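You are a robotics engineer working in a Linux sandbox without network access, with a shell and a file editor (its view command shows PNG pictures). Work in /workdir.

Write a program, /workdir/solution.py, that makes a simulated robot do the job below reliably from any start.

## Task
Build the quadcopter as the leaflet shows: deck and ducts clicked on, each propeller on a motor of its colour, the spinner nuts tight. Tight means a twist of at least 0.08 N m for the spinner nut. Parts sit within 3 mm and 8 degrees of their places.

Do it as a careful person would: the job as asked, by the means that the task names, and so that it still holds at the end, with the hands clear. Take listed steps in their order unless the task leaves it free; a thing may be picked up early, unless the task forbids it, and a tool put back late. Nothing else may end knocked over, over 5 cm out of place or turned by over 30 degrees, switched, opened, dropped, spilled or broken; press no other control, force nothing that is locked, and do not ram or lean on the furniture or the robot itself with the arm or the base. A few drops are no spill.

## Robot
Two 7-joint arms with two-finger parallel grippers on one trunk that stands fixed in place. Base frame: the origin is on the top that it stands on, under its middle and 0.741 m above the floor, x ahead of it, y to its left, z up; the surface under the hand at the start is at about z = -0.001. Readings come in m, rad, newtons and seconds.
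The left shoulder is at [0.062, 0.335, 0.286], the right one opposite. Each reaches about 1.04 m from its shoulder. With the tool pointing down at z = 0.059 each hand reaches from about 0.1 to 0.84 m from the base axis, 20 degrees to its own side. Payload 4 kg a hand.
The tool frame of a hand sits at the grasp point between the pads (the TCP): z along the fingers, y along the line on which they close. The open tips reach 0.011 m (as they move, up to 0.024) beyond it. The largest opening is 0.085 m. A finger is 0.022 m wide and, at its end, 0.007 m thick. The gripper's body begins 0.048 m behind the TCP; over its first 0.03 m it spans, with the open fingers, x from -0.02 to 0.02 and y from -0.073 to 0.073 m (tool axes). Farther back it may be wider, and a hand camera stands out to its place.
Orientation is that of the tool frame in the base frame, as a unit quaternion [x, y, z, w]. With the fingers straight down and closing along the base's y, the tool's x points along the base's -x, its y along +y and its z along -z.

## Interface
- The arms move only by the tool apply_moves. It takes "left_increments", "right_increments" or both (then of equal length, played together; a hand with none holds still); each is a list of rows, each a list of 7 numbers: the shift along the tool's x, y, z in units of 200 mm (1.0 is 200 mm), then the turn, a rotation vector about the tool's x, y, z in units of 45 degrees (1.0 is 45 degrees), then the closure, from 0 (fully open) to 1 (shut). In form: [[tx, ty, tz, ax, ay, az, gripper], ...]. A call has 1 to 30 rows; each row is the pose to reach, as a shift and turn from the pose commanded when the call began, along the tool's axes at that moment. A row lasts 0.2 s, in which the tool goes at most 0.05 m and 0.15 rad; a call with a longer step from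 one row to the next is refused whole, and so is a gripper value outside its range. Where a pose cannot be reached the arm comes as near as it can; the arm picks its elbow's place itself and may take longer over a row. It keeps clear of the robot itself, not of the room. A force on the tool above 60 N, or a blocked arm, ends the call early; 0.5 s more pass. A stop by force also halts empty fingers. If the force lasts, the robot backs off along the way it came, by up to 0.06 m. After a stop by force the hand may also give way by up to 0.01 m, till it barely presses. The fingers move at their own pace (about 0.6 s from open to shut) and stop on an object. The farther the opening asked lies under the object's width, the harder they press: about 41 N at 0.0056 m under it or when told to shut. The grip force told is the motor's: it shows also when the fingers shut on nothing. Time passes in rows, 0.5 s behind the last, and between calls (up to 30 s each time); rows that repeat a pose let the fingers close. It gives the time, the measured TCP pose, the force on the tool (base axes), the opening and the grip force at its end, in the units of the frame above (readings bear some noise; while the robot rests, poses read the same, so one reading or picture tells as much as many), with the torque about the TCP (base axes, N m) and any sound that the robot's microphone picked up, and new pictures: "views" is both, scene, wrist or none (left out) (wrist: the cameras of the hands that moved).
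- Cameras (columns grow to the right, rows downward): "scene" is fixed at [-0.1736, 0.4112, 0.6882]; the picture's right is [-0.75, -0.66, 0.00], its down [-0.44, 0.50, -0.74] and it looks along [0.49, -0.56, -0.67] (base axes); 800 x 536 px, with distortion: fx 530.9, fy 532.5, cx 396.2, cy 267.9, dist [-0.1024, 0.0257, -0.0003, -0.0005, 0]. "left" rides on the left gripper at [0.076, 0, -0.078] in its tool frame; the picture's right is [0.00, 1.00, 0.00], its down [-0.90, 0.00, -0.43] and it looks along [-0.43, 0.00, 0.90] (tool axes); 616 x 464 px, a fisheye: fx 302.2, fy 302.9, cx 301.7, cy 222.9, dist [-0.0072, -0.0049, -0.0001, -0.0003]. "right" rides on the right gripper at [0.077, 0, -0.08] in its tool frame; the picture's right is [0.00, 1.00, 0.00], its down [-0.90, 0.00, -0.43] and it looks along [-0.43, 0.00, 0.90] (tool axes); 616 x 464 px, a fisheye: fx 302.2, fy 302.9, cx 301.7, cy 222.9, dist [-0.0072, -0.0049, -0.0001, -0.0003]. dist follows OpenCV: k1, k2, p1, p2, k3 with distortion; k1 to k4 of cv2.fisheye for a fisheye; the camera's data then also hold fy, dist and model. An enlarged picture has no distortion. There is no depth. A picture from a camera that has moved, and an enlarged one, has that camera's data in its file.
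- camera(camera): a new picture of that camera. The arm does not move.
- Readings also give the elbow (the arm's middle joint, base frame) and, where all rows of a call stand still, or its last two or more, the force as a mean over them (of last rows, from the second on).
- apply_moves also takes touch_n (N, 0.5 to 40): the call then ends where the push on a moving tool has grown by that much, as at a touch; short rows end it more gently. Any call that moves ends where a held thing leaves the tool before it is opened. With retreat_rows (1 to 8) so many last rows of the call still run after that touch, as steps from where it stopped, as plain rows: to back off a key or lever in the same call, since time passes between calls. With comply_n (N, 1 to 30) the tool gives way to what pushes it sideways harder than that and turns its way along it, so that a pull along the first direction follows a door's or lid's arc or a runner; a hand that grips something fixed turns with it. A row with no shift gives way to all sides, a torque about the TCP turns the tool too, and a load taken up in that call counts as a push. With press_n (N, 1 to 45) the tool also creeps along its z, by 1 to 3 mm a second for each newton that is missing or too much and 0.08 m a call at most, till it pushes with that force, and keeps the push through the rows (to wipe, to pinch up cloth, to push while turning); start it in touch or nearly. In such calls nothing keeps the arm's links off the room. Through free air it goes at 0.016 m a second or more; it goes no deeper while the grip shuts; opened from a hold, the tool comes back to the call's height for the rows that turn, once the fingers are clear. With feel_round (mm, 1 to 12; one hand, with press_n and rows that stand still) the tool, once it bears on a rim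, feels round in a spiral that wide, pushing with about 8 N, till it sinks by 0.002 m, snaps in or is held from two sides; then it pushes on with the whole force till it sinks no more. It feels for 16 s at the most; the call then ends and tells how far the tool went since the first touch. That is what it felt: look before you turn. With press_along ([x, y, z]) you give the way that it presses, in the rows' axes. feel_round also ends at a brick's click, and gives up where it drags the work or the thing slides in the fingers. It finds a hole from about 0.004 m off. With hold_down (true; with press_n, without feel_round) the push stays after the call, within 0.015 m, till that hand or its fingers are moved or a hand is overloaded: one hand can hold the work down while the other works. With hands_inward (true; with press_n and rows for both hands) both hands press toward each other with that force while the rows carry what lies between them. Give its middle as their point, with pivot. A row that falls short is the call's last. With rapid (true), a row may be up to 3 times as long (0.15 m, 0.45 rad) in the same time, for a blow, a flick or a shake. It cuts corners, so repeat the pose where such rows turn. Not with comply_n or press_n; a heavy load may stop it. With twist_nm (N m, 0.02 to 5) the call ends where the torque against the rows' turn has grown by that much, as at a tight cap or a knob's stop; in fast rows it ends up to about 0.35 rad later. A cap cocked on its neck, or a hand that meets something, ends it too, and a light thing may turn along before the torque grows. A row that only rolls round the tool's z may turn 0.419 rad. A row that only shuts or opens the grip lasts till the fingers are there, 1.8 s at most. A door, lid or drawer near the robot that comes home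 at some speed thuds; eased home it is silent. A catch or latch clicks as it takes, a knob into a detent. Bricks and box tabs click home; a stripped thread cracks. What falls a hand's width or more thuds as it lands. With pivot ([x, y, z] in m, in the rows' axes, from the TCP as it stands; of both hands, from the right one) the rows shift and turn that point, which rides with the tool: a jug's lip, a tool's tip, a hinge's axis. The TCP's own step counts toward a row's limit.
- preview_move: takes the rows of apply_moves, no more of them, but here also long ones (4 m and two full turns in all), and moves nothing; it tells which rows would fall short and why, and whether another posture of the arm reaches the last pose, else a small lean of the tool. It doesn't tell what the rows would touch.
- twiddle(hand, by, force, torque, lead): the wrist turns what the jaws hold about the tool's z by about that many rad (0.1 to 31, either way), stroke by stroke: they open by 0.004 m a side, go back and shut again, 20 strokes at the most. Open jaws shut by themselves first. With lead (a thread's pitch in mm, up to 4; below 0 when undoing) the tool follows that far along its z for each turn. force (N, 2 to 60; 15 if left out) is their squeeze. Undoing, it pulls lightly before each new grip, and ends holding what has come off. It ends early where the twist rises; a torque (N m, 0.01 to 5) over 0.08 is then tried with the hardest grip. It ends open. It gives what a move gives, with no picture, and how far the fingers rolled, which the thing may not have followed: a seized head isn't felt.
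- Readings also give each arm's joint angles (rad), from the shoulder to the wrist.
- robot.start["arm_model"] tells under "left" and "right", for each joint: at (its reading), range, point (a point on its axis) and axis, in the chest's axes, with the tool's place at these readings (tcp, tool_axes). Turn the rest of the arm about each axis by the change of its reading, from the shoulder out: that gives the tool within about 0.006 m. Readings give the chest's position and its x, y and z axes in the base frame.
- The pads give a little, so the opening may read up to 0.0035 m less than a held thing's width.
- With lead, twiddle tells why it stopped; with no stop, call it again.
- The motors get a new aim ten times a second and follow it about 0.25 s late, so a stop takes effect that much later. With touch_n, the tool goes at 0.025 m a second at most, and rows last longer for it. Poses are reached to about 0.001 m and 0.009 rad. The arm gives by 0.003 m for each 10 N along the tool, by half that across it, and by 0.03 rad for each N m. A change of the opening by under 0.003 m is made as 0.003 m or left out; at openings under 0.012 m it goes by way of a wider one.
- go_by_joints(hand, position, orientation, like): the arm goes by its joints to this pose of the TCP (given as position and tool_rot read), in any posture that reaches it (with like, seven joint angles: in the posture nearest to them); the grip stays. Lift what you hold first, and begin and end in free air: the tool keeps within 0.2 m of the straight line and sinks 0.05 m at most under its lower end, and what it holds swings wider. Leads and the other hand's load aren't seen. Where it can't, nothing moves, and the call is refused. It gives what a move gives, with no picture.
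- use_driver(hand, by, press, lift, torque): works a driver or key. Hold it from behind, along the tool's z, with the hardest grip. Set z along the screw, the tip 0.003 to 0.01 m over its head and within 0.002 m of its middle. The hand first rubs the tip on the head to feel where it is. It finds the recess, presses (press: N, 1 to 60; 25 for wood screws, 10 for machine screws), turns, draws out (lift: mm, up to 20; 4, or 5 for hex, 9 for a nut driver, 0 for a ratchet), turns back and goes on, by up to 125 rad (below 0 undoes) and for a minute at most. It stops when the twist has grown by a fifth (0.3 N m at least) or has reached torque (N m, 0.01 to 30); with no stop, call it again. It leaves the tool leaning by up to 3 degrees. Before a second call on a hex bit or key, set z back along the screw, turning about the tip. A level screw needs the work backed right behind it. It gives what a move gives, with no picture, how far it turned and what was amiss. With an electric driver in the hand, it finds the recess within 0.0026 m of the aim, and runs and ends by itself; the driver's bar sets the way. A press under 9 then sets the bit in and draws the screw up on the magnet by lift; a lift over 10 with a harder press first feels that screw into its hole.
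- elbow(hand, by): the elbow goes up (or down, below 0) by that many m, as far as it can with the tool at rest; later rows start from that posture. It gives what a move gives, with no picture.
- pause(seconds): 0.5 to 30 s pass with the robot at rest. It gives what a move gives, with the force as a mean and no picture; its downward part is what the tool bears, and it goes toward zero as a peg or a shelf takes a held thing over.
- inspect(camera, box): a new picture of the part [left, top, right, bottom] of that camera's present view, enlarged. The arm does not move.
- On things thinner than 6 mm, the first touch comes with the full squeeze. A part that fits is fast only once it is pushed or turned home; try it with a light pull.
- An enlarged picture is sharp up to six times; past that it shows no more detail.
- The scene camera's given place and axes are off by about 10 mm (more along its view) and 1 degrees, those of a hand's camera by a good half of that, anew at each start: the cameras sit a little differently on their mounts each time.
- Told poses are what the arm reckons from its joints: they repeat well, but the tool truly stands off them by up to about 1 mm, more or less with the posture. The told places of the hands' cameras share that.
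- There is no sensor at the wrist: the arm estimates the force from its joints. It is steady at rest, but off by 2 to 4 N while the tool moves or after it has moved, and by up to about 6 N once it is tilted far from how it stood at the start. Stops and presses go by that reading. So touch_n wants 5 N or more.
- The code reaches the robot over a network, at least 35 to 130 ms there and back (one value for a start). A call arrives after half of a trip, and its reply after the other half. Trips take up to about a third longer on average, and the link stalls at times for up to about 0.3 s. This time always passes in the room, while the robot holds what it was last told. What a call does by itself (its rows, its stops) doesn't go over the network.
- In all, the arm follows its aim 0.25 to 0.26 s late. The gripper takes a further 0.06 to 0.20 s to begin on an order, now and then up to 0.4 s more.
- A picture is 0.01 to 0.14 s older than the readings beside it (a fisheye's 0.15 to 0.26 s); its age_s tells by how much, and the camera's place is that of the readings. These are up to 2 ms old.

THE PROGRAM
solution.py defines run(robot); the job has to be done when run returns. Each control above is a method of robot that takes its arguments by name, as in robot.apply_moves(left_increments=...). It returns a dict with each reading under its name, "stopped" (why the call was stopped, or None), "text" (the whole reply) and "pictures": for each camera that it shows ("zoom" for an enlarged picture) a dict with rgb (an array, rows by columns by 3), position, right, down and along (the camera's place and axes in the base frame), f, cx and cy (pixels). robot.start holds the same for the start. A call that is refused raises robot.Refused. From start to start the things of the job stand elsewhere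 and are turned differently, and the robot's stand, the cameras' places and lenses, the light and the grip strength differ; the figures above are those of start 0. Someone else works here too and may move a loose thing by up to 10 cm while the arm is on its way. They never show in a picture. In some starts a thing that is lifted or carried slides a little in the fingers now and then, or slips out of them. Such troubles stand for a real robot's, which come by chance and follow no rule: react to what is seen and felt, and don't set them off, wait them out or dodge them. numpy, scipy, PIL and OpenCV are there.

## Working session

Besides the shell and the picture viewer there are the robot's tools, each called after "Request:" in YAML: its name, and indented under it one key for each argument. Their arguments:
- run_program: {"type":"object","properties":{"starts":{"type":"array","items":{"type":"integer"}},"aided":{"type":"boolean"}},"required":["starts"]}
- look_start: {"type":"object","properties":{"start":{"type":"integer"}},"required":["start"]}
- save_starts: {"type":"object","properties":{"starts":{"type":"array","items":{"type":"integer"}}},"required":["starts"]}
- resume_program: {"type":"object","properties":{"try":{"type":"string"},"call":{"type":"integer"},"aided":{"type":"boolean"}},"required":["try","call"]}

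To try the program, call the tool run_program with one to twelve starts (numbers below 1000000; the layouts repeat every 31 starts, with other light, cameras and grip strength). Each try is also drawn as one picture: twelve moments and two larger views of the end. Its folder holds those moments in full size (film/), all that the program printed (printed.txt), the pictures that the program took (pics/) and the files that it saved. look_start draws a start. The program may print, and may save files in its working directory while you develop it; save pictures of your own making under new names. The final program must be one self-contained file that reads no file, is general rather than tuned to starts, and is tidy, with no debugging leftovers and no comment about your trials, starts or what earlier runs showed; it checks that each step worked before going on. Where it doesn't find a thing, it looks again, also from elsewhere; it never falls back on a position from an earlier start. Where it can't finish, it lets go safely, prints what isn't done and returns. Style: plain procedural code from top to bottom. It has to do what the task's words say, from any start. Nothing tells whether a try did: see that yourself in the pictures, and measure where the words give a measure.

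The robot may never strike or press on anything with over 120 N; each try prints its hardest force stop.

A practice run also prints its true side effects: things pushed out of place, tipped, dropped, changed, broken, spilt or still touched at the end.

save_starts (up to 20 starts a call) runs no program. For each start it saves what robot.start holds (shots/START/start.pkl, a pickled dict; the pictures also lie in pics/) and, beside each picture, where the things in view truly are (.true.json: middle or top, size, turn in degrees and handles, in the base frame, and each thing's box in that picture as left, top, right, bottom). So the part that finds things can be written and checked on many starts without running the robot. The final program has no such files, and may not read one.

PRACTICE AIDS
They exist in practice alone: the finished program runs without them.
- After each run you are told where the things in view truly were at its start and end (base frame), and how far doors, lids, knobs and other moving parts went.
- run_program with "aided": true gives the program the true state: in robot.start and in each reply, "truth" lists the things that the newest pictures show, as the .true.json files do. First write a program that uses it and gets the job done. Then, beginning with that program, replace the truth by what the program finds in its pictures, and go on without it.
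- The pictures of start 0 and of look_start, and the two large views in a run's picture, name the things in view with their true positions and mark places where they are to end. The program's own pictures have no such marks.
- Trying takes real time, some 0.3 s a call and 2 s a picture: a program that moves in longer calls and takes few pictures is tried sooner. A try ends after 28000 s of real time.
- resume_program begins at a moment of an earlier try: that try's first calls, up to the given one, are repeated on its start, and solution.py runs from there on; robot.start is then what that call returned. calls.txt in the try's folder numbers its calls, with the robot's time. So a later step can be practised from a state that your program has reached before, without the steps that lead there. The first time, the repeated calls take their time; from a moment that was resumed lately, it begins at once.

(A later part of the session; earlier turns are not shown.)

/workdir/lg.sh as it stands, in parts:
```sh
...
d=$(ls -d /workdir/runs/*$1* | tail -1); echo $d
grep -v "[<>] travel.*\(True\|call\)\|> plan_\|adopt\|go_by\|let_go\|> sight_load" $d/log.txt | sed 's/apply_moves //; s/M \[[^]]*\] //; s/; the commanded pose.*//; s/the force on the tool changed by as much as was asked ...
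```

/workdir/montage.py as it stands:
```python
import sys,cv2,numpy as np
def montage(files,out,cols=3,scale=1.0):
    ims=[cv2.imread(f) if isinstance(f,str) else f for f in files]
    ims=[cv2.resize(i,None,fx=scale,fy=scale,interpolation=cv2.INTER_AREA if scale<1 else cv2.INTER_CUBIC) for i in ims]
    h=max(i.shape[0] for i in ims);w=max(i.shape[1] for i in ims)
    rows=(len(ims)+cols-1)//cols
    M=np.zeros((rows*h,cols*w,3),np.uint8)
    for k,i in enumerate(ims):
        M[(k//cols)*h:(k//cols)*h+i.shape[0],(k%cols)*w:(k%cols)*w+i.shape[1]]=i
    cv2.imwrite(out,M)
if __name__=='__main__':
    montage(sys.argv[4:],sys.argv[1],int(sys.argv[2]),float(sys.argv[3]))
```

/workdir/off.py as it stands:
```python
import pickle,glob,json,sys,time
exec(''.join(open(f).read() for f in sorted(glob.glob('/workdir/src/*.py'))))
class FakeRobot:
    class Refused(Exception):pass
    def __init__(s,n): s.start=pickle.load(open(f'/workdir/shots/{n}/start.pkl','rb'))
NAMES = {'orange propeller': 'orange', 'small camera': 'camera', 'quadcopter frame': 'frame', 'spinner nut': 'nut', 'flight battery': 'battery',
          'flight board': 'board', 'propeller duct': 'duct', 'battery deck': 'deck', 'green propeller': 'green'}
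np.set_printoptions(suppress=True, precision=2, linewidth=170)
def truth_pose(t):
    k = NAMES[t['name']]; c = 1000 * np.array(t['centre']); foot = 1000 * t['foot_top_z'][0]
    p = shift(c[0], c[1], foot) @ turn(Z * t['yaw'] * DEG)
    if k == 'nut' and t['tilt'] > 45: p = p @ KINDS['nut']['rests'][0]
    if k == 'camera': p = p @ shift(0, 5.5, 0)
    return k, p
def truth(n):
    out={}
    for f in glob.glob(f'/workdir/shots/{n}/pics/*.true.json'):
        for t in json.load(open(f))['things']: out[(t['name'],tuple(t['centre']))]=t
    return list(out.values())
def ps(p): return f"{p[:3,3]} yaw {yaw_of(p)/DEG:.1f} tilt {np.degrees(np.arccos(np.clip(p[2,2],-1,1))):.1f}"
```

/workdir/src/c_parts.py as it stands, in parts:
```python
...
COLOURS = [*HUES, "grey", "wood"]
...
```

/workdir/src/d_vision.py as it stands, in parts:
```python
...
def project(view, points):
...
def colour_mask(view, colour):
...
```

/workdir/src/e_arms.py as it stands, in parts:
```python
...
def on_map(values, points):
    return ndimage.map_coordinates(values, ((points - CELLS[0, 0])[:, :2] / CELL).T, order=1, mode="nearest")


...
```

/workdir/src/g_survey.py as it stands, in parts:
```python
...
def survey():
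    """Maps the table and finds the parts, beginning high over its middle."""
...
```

Request:
run_program:
  starts: [3,5,7]

```text
start 3: the program ran to its end; ended at 95 s after 56 calls; force stops 0; side effects: none; picture: runs/015_start3/film.png
truly, at the start (base frame, m): quadcopter frame middle [0.38, -0.046, 0.021], turned -69.0 degrees; flight board middle [0.188, -0.117, 0.006], turned -122.0 degrees; small camera middle [0.521, -0.058, 0.013], turned -96.0 degrees; flight battery middle [0.506, -0.285, 0.013], turned 19.0 degrees; orange propeller middle [0.381, -0.21, 0.019], turned -78.0 degrees; green propeller middle [0.422, -0.201, 0.019], turned -78.0 degrees; green propeller middle [0.463, -0.192, 0.019], turned -78.0 degrees; orange propeller middle [0.504, -0.183, 0.019], turned -78.0 degrees; battery deck middle [0.319, -0.342, 0.006], turned -125.0 degrees; propeller duct middle [0.219, 0.255, 0.012], turned 180.0 degrees; propeller duct middle [0.2, -0.011, 0.012], turned -72.0 degrees; propeller duct middle [0.572, 0.268, 0.012], turned 46.0 degrees; propeller duct middle [0.323, 0.126, 0.012], turned -65.0 degrees; spinner nut middle [0.172, -0.235, 0.007], turned 71.0 degrees; spinner nut middle [0.5, 0.056, 0.007], turned 81.0 degrees; spinner nut middle [0.703, -0.289, 0.007], turned -51.0 degrees
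truly, at the end (base frame, m): quadcopter frame middle [0.38, -0.046, 0.021], turned -69.0 degrees; flight board middle [0.188, -0.117, 0.006], turned -122.0 degrees; small camera middle [0.521, -0.058, 0.013], turned -96.0 degrees; flight battery middle [0.506, -0.285, 0.013], turned 19.0 degrees; orange propeller middle [0.381, -0.21, 0.019], turned -78.0 degrees; green propeller middle [0.422, -0.201, 0.019], turned -78.0 degrees; green propeller middle [0.463, -0.192, 0.019], turned -78.0 degrees; orange propeller middle [0.504, -0.183, 0.019], turned -78.0 degrees; battery deck middle [0.319, -0.342, 0.006], turned -125.0 degrees; propeller duct middle [0.219, 0.255, 0.012], turned 180.0 degrees; propeller duct middle [0.2, -0.011, 0.012], turned -72.0 degrees; propeller duct middle [0.572, 0.268, 0.012], turned 46.0 degrees; propeller duct middle [0.323, 0.126, 0.012], turned -65.0 degrees; spinner nut middle [0.172, -0.235, 0.007], turned 71.0 degrees; spinner nut middle [0.5, 0.056, 0.007], turned 81.0 degrees; spinner nut middle [0.703, -0.289, 0.007], turned -51.0 degrees

start 5: the program ran to its end; ended at 83 s after 62 calls; force stops 0; side effects: none; picture: runs/015_start5/film.png
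truly, at the start (base frame, m): quadcopter frame middle [0.323, -0.305, 0.015], turned -97.0 degrees; flight board middle [0.18, -0.342, 0.0], turned -73.0 degrees; small camera middle [0.237, -0.563, 0.007], turned -101.0 degrees; flight battery middle [0.404, -0.582, 0.007], turned 99.0 degrees; orange propeller middle [0.235, -0.454, 0.013], turned -103.0 degrees; green propeller middle [0.275, -0.463, 0.013], turned -103.0 degrees; green propeller middle [0.316, -0.473, 0.013], turned -103.0 degrees; orange propeller middle [0.357, -0.483, 0.013], turned -103.0 degrees; battery deck middle [0.064, -0.477, 0.0], turned -27.0 degrees; propeller duct middle [0.333, 0.021, 0.007], turned -99.0 degrees; propeller duct middle [0.108, -0.145, 0.007], turned 178.0 degrees; propeller duct middle [0.438, -0.071, 0.007], turned 22.0 degrees; propeller duct middle [0.259, -0.099, 0.007], turned 51.0 degrees; spinner nut middle [0.073, -0.405, 0.001], turned -5.0 degrees; spinner nut middle [0.168, -0.282, 0.001], turned -53.0 degrees; spinner nut middle [0.433, -0.33, 0.001], turned -100.0 degrees
truly, at the end (base frame, m): quadcopter frame middle [0.323, -0.305, 0.015], turned -97.0 degrees; flight board middle [0.18, -0.342, 0.0], turned -73.0 degrees; small camera middle [0.237, -0.563, 0.007], turned -101.0 degrees; flight battery middle [0.404, -0.582, 0.007], turned 99.0 degrees; orange propeller middle [0.235, -0.454, 0.013], turned -103.0 degrees; green propeller middle [0.275, -0.463, 0.013], turned -103.0 degrees; green propeller middle [0.316, -0.473, 0.013], turned -103.0 degrees; orange propeller middle [0.357, -0.483, 0.013], turned -103.0 degrees; battery deck middle [0.064, -0.477, 0.0], turned -27.0 degrees; propeller duct middle [0.333, 0.021, 0.007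], turned -99.0 degrees; propeller duct middle [0.108, -0.145, 0.007], turned 178.0 degrees; propeller duct middle [0.438, -0.071, 0.007], turned 22.0 degrees; propeller duct middle [0.259, -0.099, 0.007], turned 51.0 degrees; spinner nut middle [0.073, -0.405, 0.001], turned -5.0 degrees; spinner nut middle [0.168, -0.282, 0.001], turned -53.0 degrees; spinner nut middle [0.433, -0.33, 0.001], turned -100.0 degrees

start 7: the program ran to its end; ended at 113 s after 80 calls; force stops 0; side effects: none; picture: runs/015_start7/film.png
truly, at the start (base frame, m): quadcopter frame middle [0.271, -0.513, 0.021], turned -97.0 degrees; flight board middle [0.157, -0.437, 0.006], turned 44.0 degrees; small camera middle [0.195, -0.631, 0.013], turned 84.0 degrees; flight battery middle [0.052, -0.654, 0.013], turned -18.0 degrees; orange propeller middle [0.236, -0.723, 0.019], turned -92.0 degrees; green propeller middle [0.278, -0.724, 0.019], turned -92.0 degrees; green propeller middle [0.32, -0.725, 0.019], turned -92.0 degrees; orange propeller middle [0.362, -0.726, 0.019], turned -92.0 degrees; battery deck middle [0.096, -0.518, 0.006], turned 45.0 degrees; propeller duct middle [0.257, -0.198, 0.012], turned 78.0 degrees; propeller duct middle [0.221, -0.324, 0.012], turned 36.0 degrees; propeller duct middle [0.489, -0.287, 0.012], turned 8.0 degrees; propeller duct middle [0.355, -0.345, 0.012], turned -110.0 degrees; spinner nut middle [0.404, -0.588, 0.007], turned -128.0 degrees; spinner nut middle [0.398, -0.513, 0.007], turned 96.0 degrees; spinner nut middle [0.147, -0.736, 0.007], turned -78.0 degrees
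truly, at the end (base frame, m): quadcopter frame middle [0.271, -0.513, 0.021], turned -97.0 degrees; flight board middle [0.157, -0.437, 0.006], turned 44.0 degrees; small camera middle [0.195, -0.631, 0.013], turned 84.0 degrees; flight battery middle [0.052, -0.654, 0.013], turned -18.0 degrees; orange propeller middle [0.236, -0.723, 0.019], turned -92.0 degrees; green propeller middle [0.278, -0.724, 0.019], turned -92.0 degrees; green propeller middle [0.32, -0.725, 0.019], turned -92.0 degrees; orange propeller middle [0.362, -0.726, 0.019], turned -92.0 degrees; battery deck middle [0.096, -0.518, 0.006], turned 45.0 degrees; propeller duct middle [0.257, -0.198, 0.012], turned 78.0 degrees; propeller duct middle [0.221, -0.324, 0.012], turned 36.0 degrees; propeller duct middle [0.489, -0.287, 0.012], turned 8.0 degrees; propeller duct middle [0.355, -0.345, 0.012], turned -110.0 degrees; spinner nut middle [0.404, -0.588, 0.007], turned -128.0 degrees; spinner nut middle [0.398, -0.513, 0.007], turned 96.0 degrees; spinner nut middle [0.466, -0.842, 0.007], turned -8.0 degrees
```

```bash
cd /workdir; for s in 3 5 7; do echo == $s; grep -h "fit\|STOP\|REFUS\|TIME\|ROOM\|Error\|File\|< look_at False\|< travel False" runs/015_start$s/log.txt | sed 's/moved.*//; s/  */ /g; s/tilt.*//; s/^ fit //' | cut -c1-120; done; python3 montage.py tmp/m.png 2 1 runs/015_start*/map.png
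```

```text
== 3
1 frame e0.82 c0.87 ok [375.39 -50.1 -5.71] yaw -69.1 
2 camera e0.80 c0.95 ok [522.27 -62.98 -8.77] yaw -96.0 
3 deck e0.82 c1.00 ok [ 313.18 -347.14 -1.62] yaw 55.0 
4 orange e0.89 c1.00 ok [ 376.26 -214.22 12.85] yaw 102.2 
5 orange e0.92 c1.00 ok [ 499.42 -187.57 11.52] yaw 102.2 
6 green e0.93 c1.00 ok [ 417.28 -205.42 12.25] yaw 102.2 
7 green e0.93 c1.00 ok [ 458.24 -196.43 12.56] yaw 102.2 
8 nut e0.81 c0.74 ok [ 238.36 -232.9 5.31] yaw 119.9 
9 nut e0.60 c0.94 ok [ 189.53 -114.94 4.52] yaw -123.8 
10 nut e0.82 c0.80 ok [ 162.71 -249.65 3.86] yaw -110.1 
11 nut e0.31 c0.14 NO [320.16 89.98 10.81] yaw 84.6 
12 nut e0.84 c0.98 ok [494.57 42.57 -2.28] yaw -100.5 
13 duct e0.78 c0.98 ok [193.55 -6.78 -2.53] yaw 17.9 
14 duct e0.79 c0.99 ok [319.51 118.61 -5.93] yaw 24.9 
15 battery e0.81 c1.00 ok [ 503.96 -293.12 -0.42] yaw 19.2 
16 duct e0.82 c0.98 ok [223.5 250.29 -2.37] yaw 0.0 
17 duct e0.84 c0.93 ok [573.04 261.7 -5.2 ] yaw 46.2 
18 board e0.25 c0.39 NO [222.15 483.06 1.82] yaw 1.1 
TIME 94.4 calls 56 real 73
ROOM {'front': -55, 'right': -466, 'foot': 546, 'back': 737} 11.25
== 5
1 duct e0.79 c1.00 ok [ 259.94 -106.26 -16.58] yaw 50.4 
2 duct e0.83 c0.96 ok [ 109.19 -151.21 -15.77] yaw 88.0 
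3 frame e0.17 c0.03 NO [426.17 -92.52 -1.39] yaw 4.8 
4 frame e0.78 c0.95 ok [ 324.21 -312.45 -14.06] yaw -97.1 
5 deck e0.38 c0.94 NO [495.77 153.15 19.5 ] yaw 168.7 
6 orange e0.90 c1.00 ok [ 235.38 -459.01 6.47] yaw 76.2 
7 orange e0.88 c1.00 ok [ 357.12 -490.09 4.62] yaw 76.4 
8 green e0.93 c1.00 ok [ 316.33 -480.55 4.32] yaw 76.3 
9 green e0.93 c1.00 ok [ 275.64 -470.18 4.89] yaw 76.3 
10 nut e0.89 c0.69 ok [ 435.36 -326.58 -3.37] yaw -104.1 
11 nut e0.81 c0.77 ok [ 406.73 -380.78 -6.38] yaw -158.8 
12 nut e0.87 c0.75 ok [ 162.98 -279.22 -5.08] yaw 129.8 
13 deck e0.25 c0.97 NO [ 484.5 -293.2 6.08] yaw 167.1 
14 nut e0.22 c0.15 NO [216.33 -95.64 7.66] yaw -103.3 
15 nut e0.38 c0.00 NO [235.76 -68.88 4.87] yaw 157.5 
16 nut e0.62 c1.00 ok [ 169.19 -334.88 5.52] yaw 105.3 
17 camera e0.80 c0.94 ok [ 238.64 -556.98 -17.12] yaw -100.9 
18 deck e0.92 c1.00 ok [ 61.46 -469.8 -16.78] yaw 153.2 
19 board e0.29 c0.37 NO [ 432.92 -124.92 1.94] yaw 29.1 
20 board e0.26 c0.33 NO [ 449.45 -115.24 12.37] yaw 117.3 
21 board e0.30 c0.40 NO [353.41 -19.62 -0.77] yaw 151.3 
22 board e0.56 c0.46 NO [419.5 -90.27 -4.44] yaw 45.4 
23 duct e0.86 c0.92 ok [339.54 19.5 -14.66] yaw 80.7 
24 duct e0.87 c0.95 ok [444.35 -73.05 -12.65] yaw 22.0 
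25 board e0.30 c0.40 NO [371.63 255.21 -2.87] yaw -0.4 
26 board e0.22 c0.20 NO [359.52 243.44 -2.47] yaw 159.2 
27 board e0.26 c0.32 NO [372.82 239.49 -2.87] yaw 142.1 
TIME 82.6 calls 62 real 77
ROOM {'front': -59, 'right': -563, 'foot': 527, 'back': 720} -11.75
== 7
1 duct e0.79 c1.00 ok [ 259.33 -183.75 -5. ] yaw 77.7 
2 duct e0.77 c1.00 ok [ 491.27 -274.29 -7.32] yaw 8.1 
3 duct e0.81 c1.00 ok [ 356.95 -331.69 -7.79] yaw 70.1 
4 frame e0.84 c0.93 ok [ 272.73 -499.34 -9.25] yaw -96.7 
5 board e0.24 c0.25 NO [311.49 41.19 -2.28] yaw 172.9 
6 deck e0.35 c0.84 NO [460.13 -17.76 32.46] yaw 172.4 
7 deck e0.12 c0.56 NO [371.35 4.91 6.77] yaw 172.4 
8 deck e0.17 c0.78 NO [ 211.82 -296.98 3.37] yaw 109.9 
9 deck e0.49 c0.87 ok [410.79 198.67 3.66] yaw 82.8 
10 nut e0.39 c0.11 NO [396.68 -86.51 8.92] yaw -6.5 
11 nut e0.48 c0.47 NO [330.81 24.5 7.37] yaw 172.7 
12 nut e0.45 c0.94 ok [540.59 -36.67 7.93] yaw 82.5 
13 nut e0.35 c0.47 NO [312.98 55.31 8.4 ] yaw 178.8 
14 nut e0.24 c1.00 NO [574.85 -34.53 10.73] yaw -6.4 
15 nut e0.91 c0.79 ok [ 400.3 -512.74 -4.55] yaw -83.6 
16 duct e0.83 c1.00 ok [ 234.45 -320.69 -7.86] yaw 35.5 
17 board e0.21 c0.24 NO [321.66 38.02 -8.29] yaw 173.0 
18 battery e0.38 c0.61 NO [255.24 58.29 -0.81] yaw 12.1 
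19 nut e0.32 c0.82 NO [ 312.04 -104.42 5.39] yaw -107.5 
20 nut e0.36 c0.29 NO [ 385.65 -111.74 3.87] yaw -109.6 
21 nut e0.39 c0.88 NO [319.53 -52.3 5.19] yaw -96.9 
22 nut e0.33 c1.00 NO [ 173.5 -147.44 19.33] yaw -41.3 
23 nut e0.28 c0.16 NO [ 401.68 -340.37 8.14] yaw 89.7 
24 nut e0.25 c0.16 NO [ 367.96 -371.84 7. ] yaw 71.1 
25 camera e0.91 c1.00 ok [ 192.07 -645.89 -4.47] yaw 83.7 
26 orange e0.44 c0.59 NO [ 309.64 -592.86 14.9 ] yaw 121.8 
27 orange e0.89 c1.00 ok [ 237.38 -736.6 15.23] yaw 88.2 
28 green e0.33 c0.49 NO [ 216.01 -597.03 4.97] yaw 71.1 
29 nut e0.36 c1.00 NO [ 97.41 -397.26 7.25] yaw 93.1 
30 nut e0.69 c1.00 ok [ 152.47 -455.22 3.24] yaw 43.8 
31 nut e0.41 c0.41 NO [ 236.18 -451.52 6.4 ] yaw -137.3 
32 nut e0.36 c0.15 NO [ 227.21 -379.81 10.14] yaw -89.9 
33 nut e0.51 c1.00 ok [ 219.24 -528.88 12.78] yaw -96.2 
34 orange e0.91 c1.00 ok [ 377.74 -731.95 12.35] yaw 87.9 
35 green e0.90 c1.00 ok [ 292.3 -729.04 12.36] yaw 87.7 
36 green e0.91 c0.99 ok [ 335.28 -730.68 12.1 ] yaw 87.6 
37 board e0.23 c0.37 NO [299.08 36.89 0.96] yaw 173.2 
38 board e0.50 c0.25 NO [314.26 18.98 -19.43] yaw 84.4 
TIME 112.9 calls 80 real 98
ROOM {'front': -75, 'right': -818, 'foot': 528, 'back': 743} -8.0
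```

View /workdir/tmp/m.png

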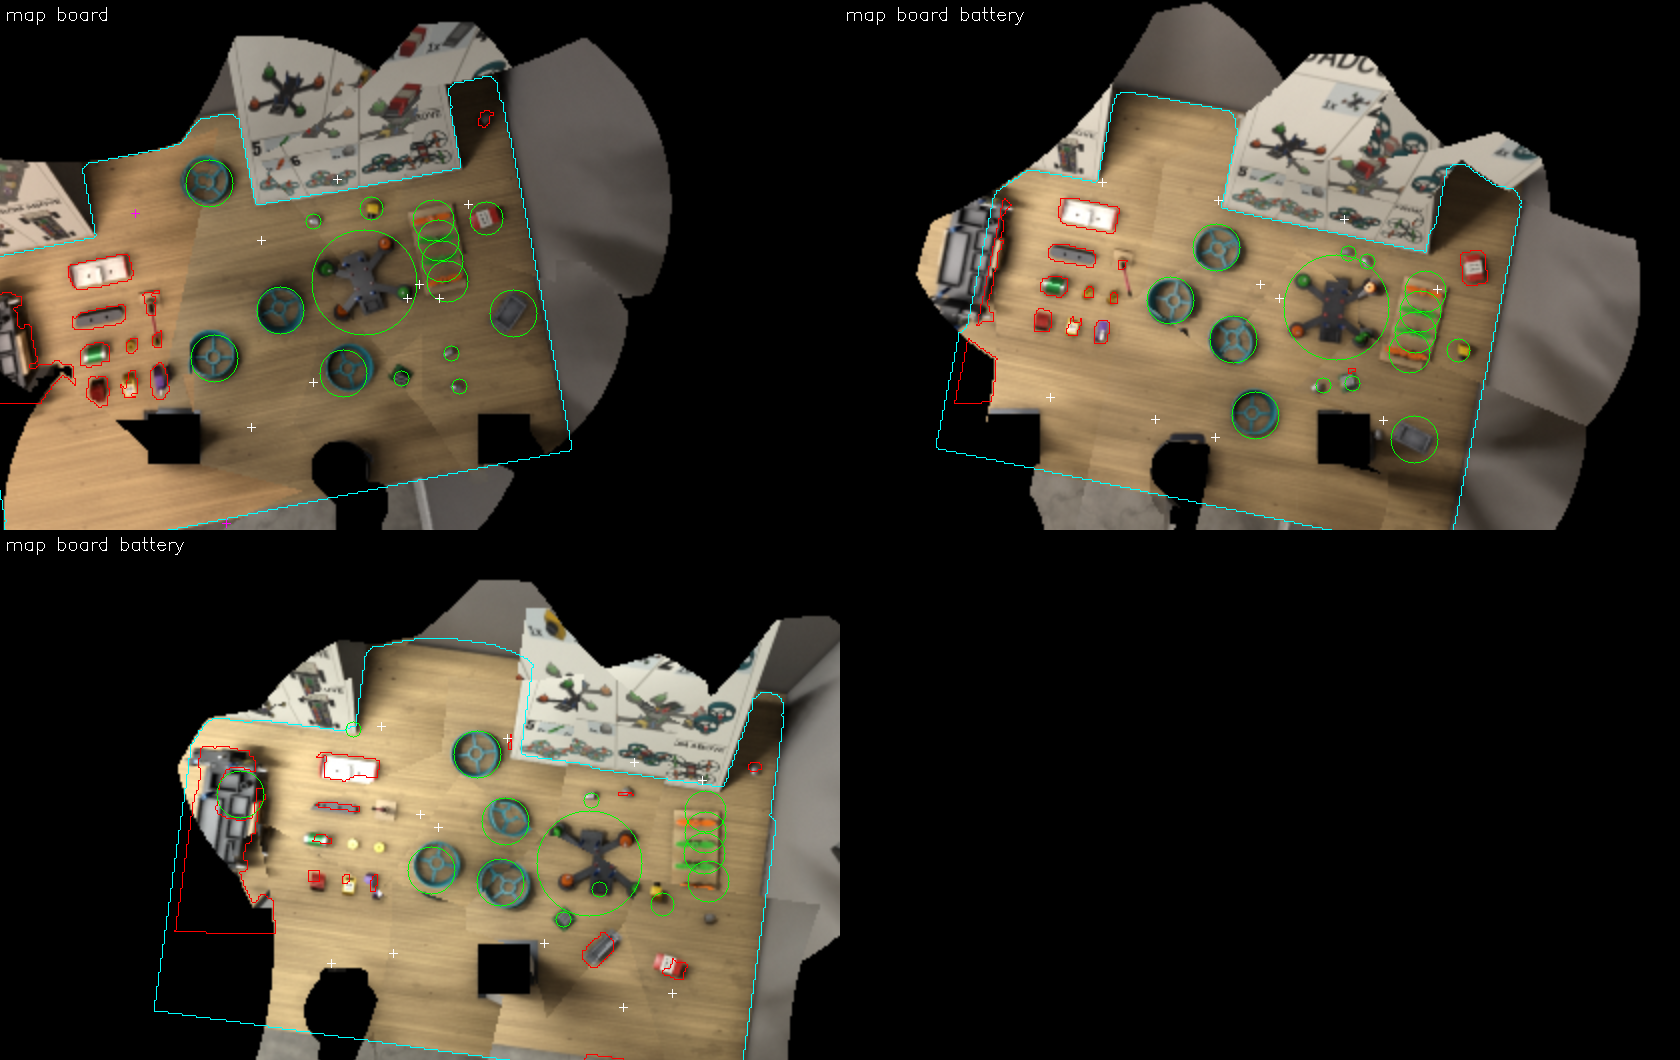

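```bash
cd /workdir && cat > tmp/o3.py <<'E'
exec(open('/workdir/off.py').read()); import os; os.chdir('/workdir/tmp')
COL=dict(red=(0,0,255),orange=(0,130,255),yellow=(0,255,255),green=(0,255,0),board=(0,110,0),teal=(200,200,0),blue=(255,0,0),grey=(170,170,170),wood=(60,90,120))
rows=[]
for n,spots in ((3,[(188,-117,5),(703,-289,7),(506,-285,20)]),(5,[(180,-342,0),(404,-582,14),(73,-405,1)]),(7,[(157,-437,5),(52,-654,20),(466,-842,7)])):
    D=pickle.load(open(f'/workdir/runs/015_start{n}/survey.pkl','rb')); a=[];b=[]
    for s in spots:
        s=np.array(s,float); vs=[v for v in D['views'] if on_map(v['seen'].astype(float),s[None])[0]>0.5]
        vs=sorted(vs,key=lambda v:np.linalg.norm(v['pose'][:3,3]-s)); print(n,s,len(vs))
        for v in (vs*3)[:3]:
            u=project(v,s); m=np.zeros_like(v['rgb'])
            for c in COLOURS[::-1]: m[colour_mask(v,c)>0]=COL[c]
            f=lambda im:cv2.resize(cv2.getRectSubPix(np.ascontiguousarray(im),(80,80),(int(u[0])+.5,int(u[1])+.5)),None,fx=2,fy=2,interpolation=0)
            a.append(f((255*(v['rgb'][:,:,::-1]/255)**.7).astype(np.uint8))); b.append(f(m))
    rows+=[np.hstack(a),np.hstack(b)]
cv2.imwrite('m.png',np.vstack(rows))
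E
python3 tmp/o3.py
```

```text
3 [ 188. -117.    5.] 7
3 [ 703. -289.    7.] 4
3 [ 506. -285.   20.] 4
5 [ 180. -342.    0.] 6
5 [ 404. -582.   14.] 2
5 [  73. -405.    1.] 3
7 [ 157. -437.    5.] 8
7 [  52. -654.   20.] 4
7 [ 466. -842.    7.] 2
```

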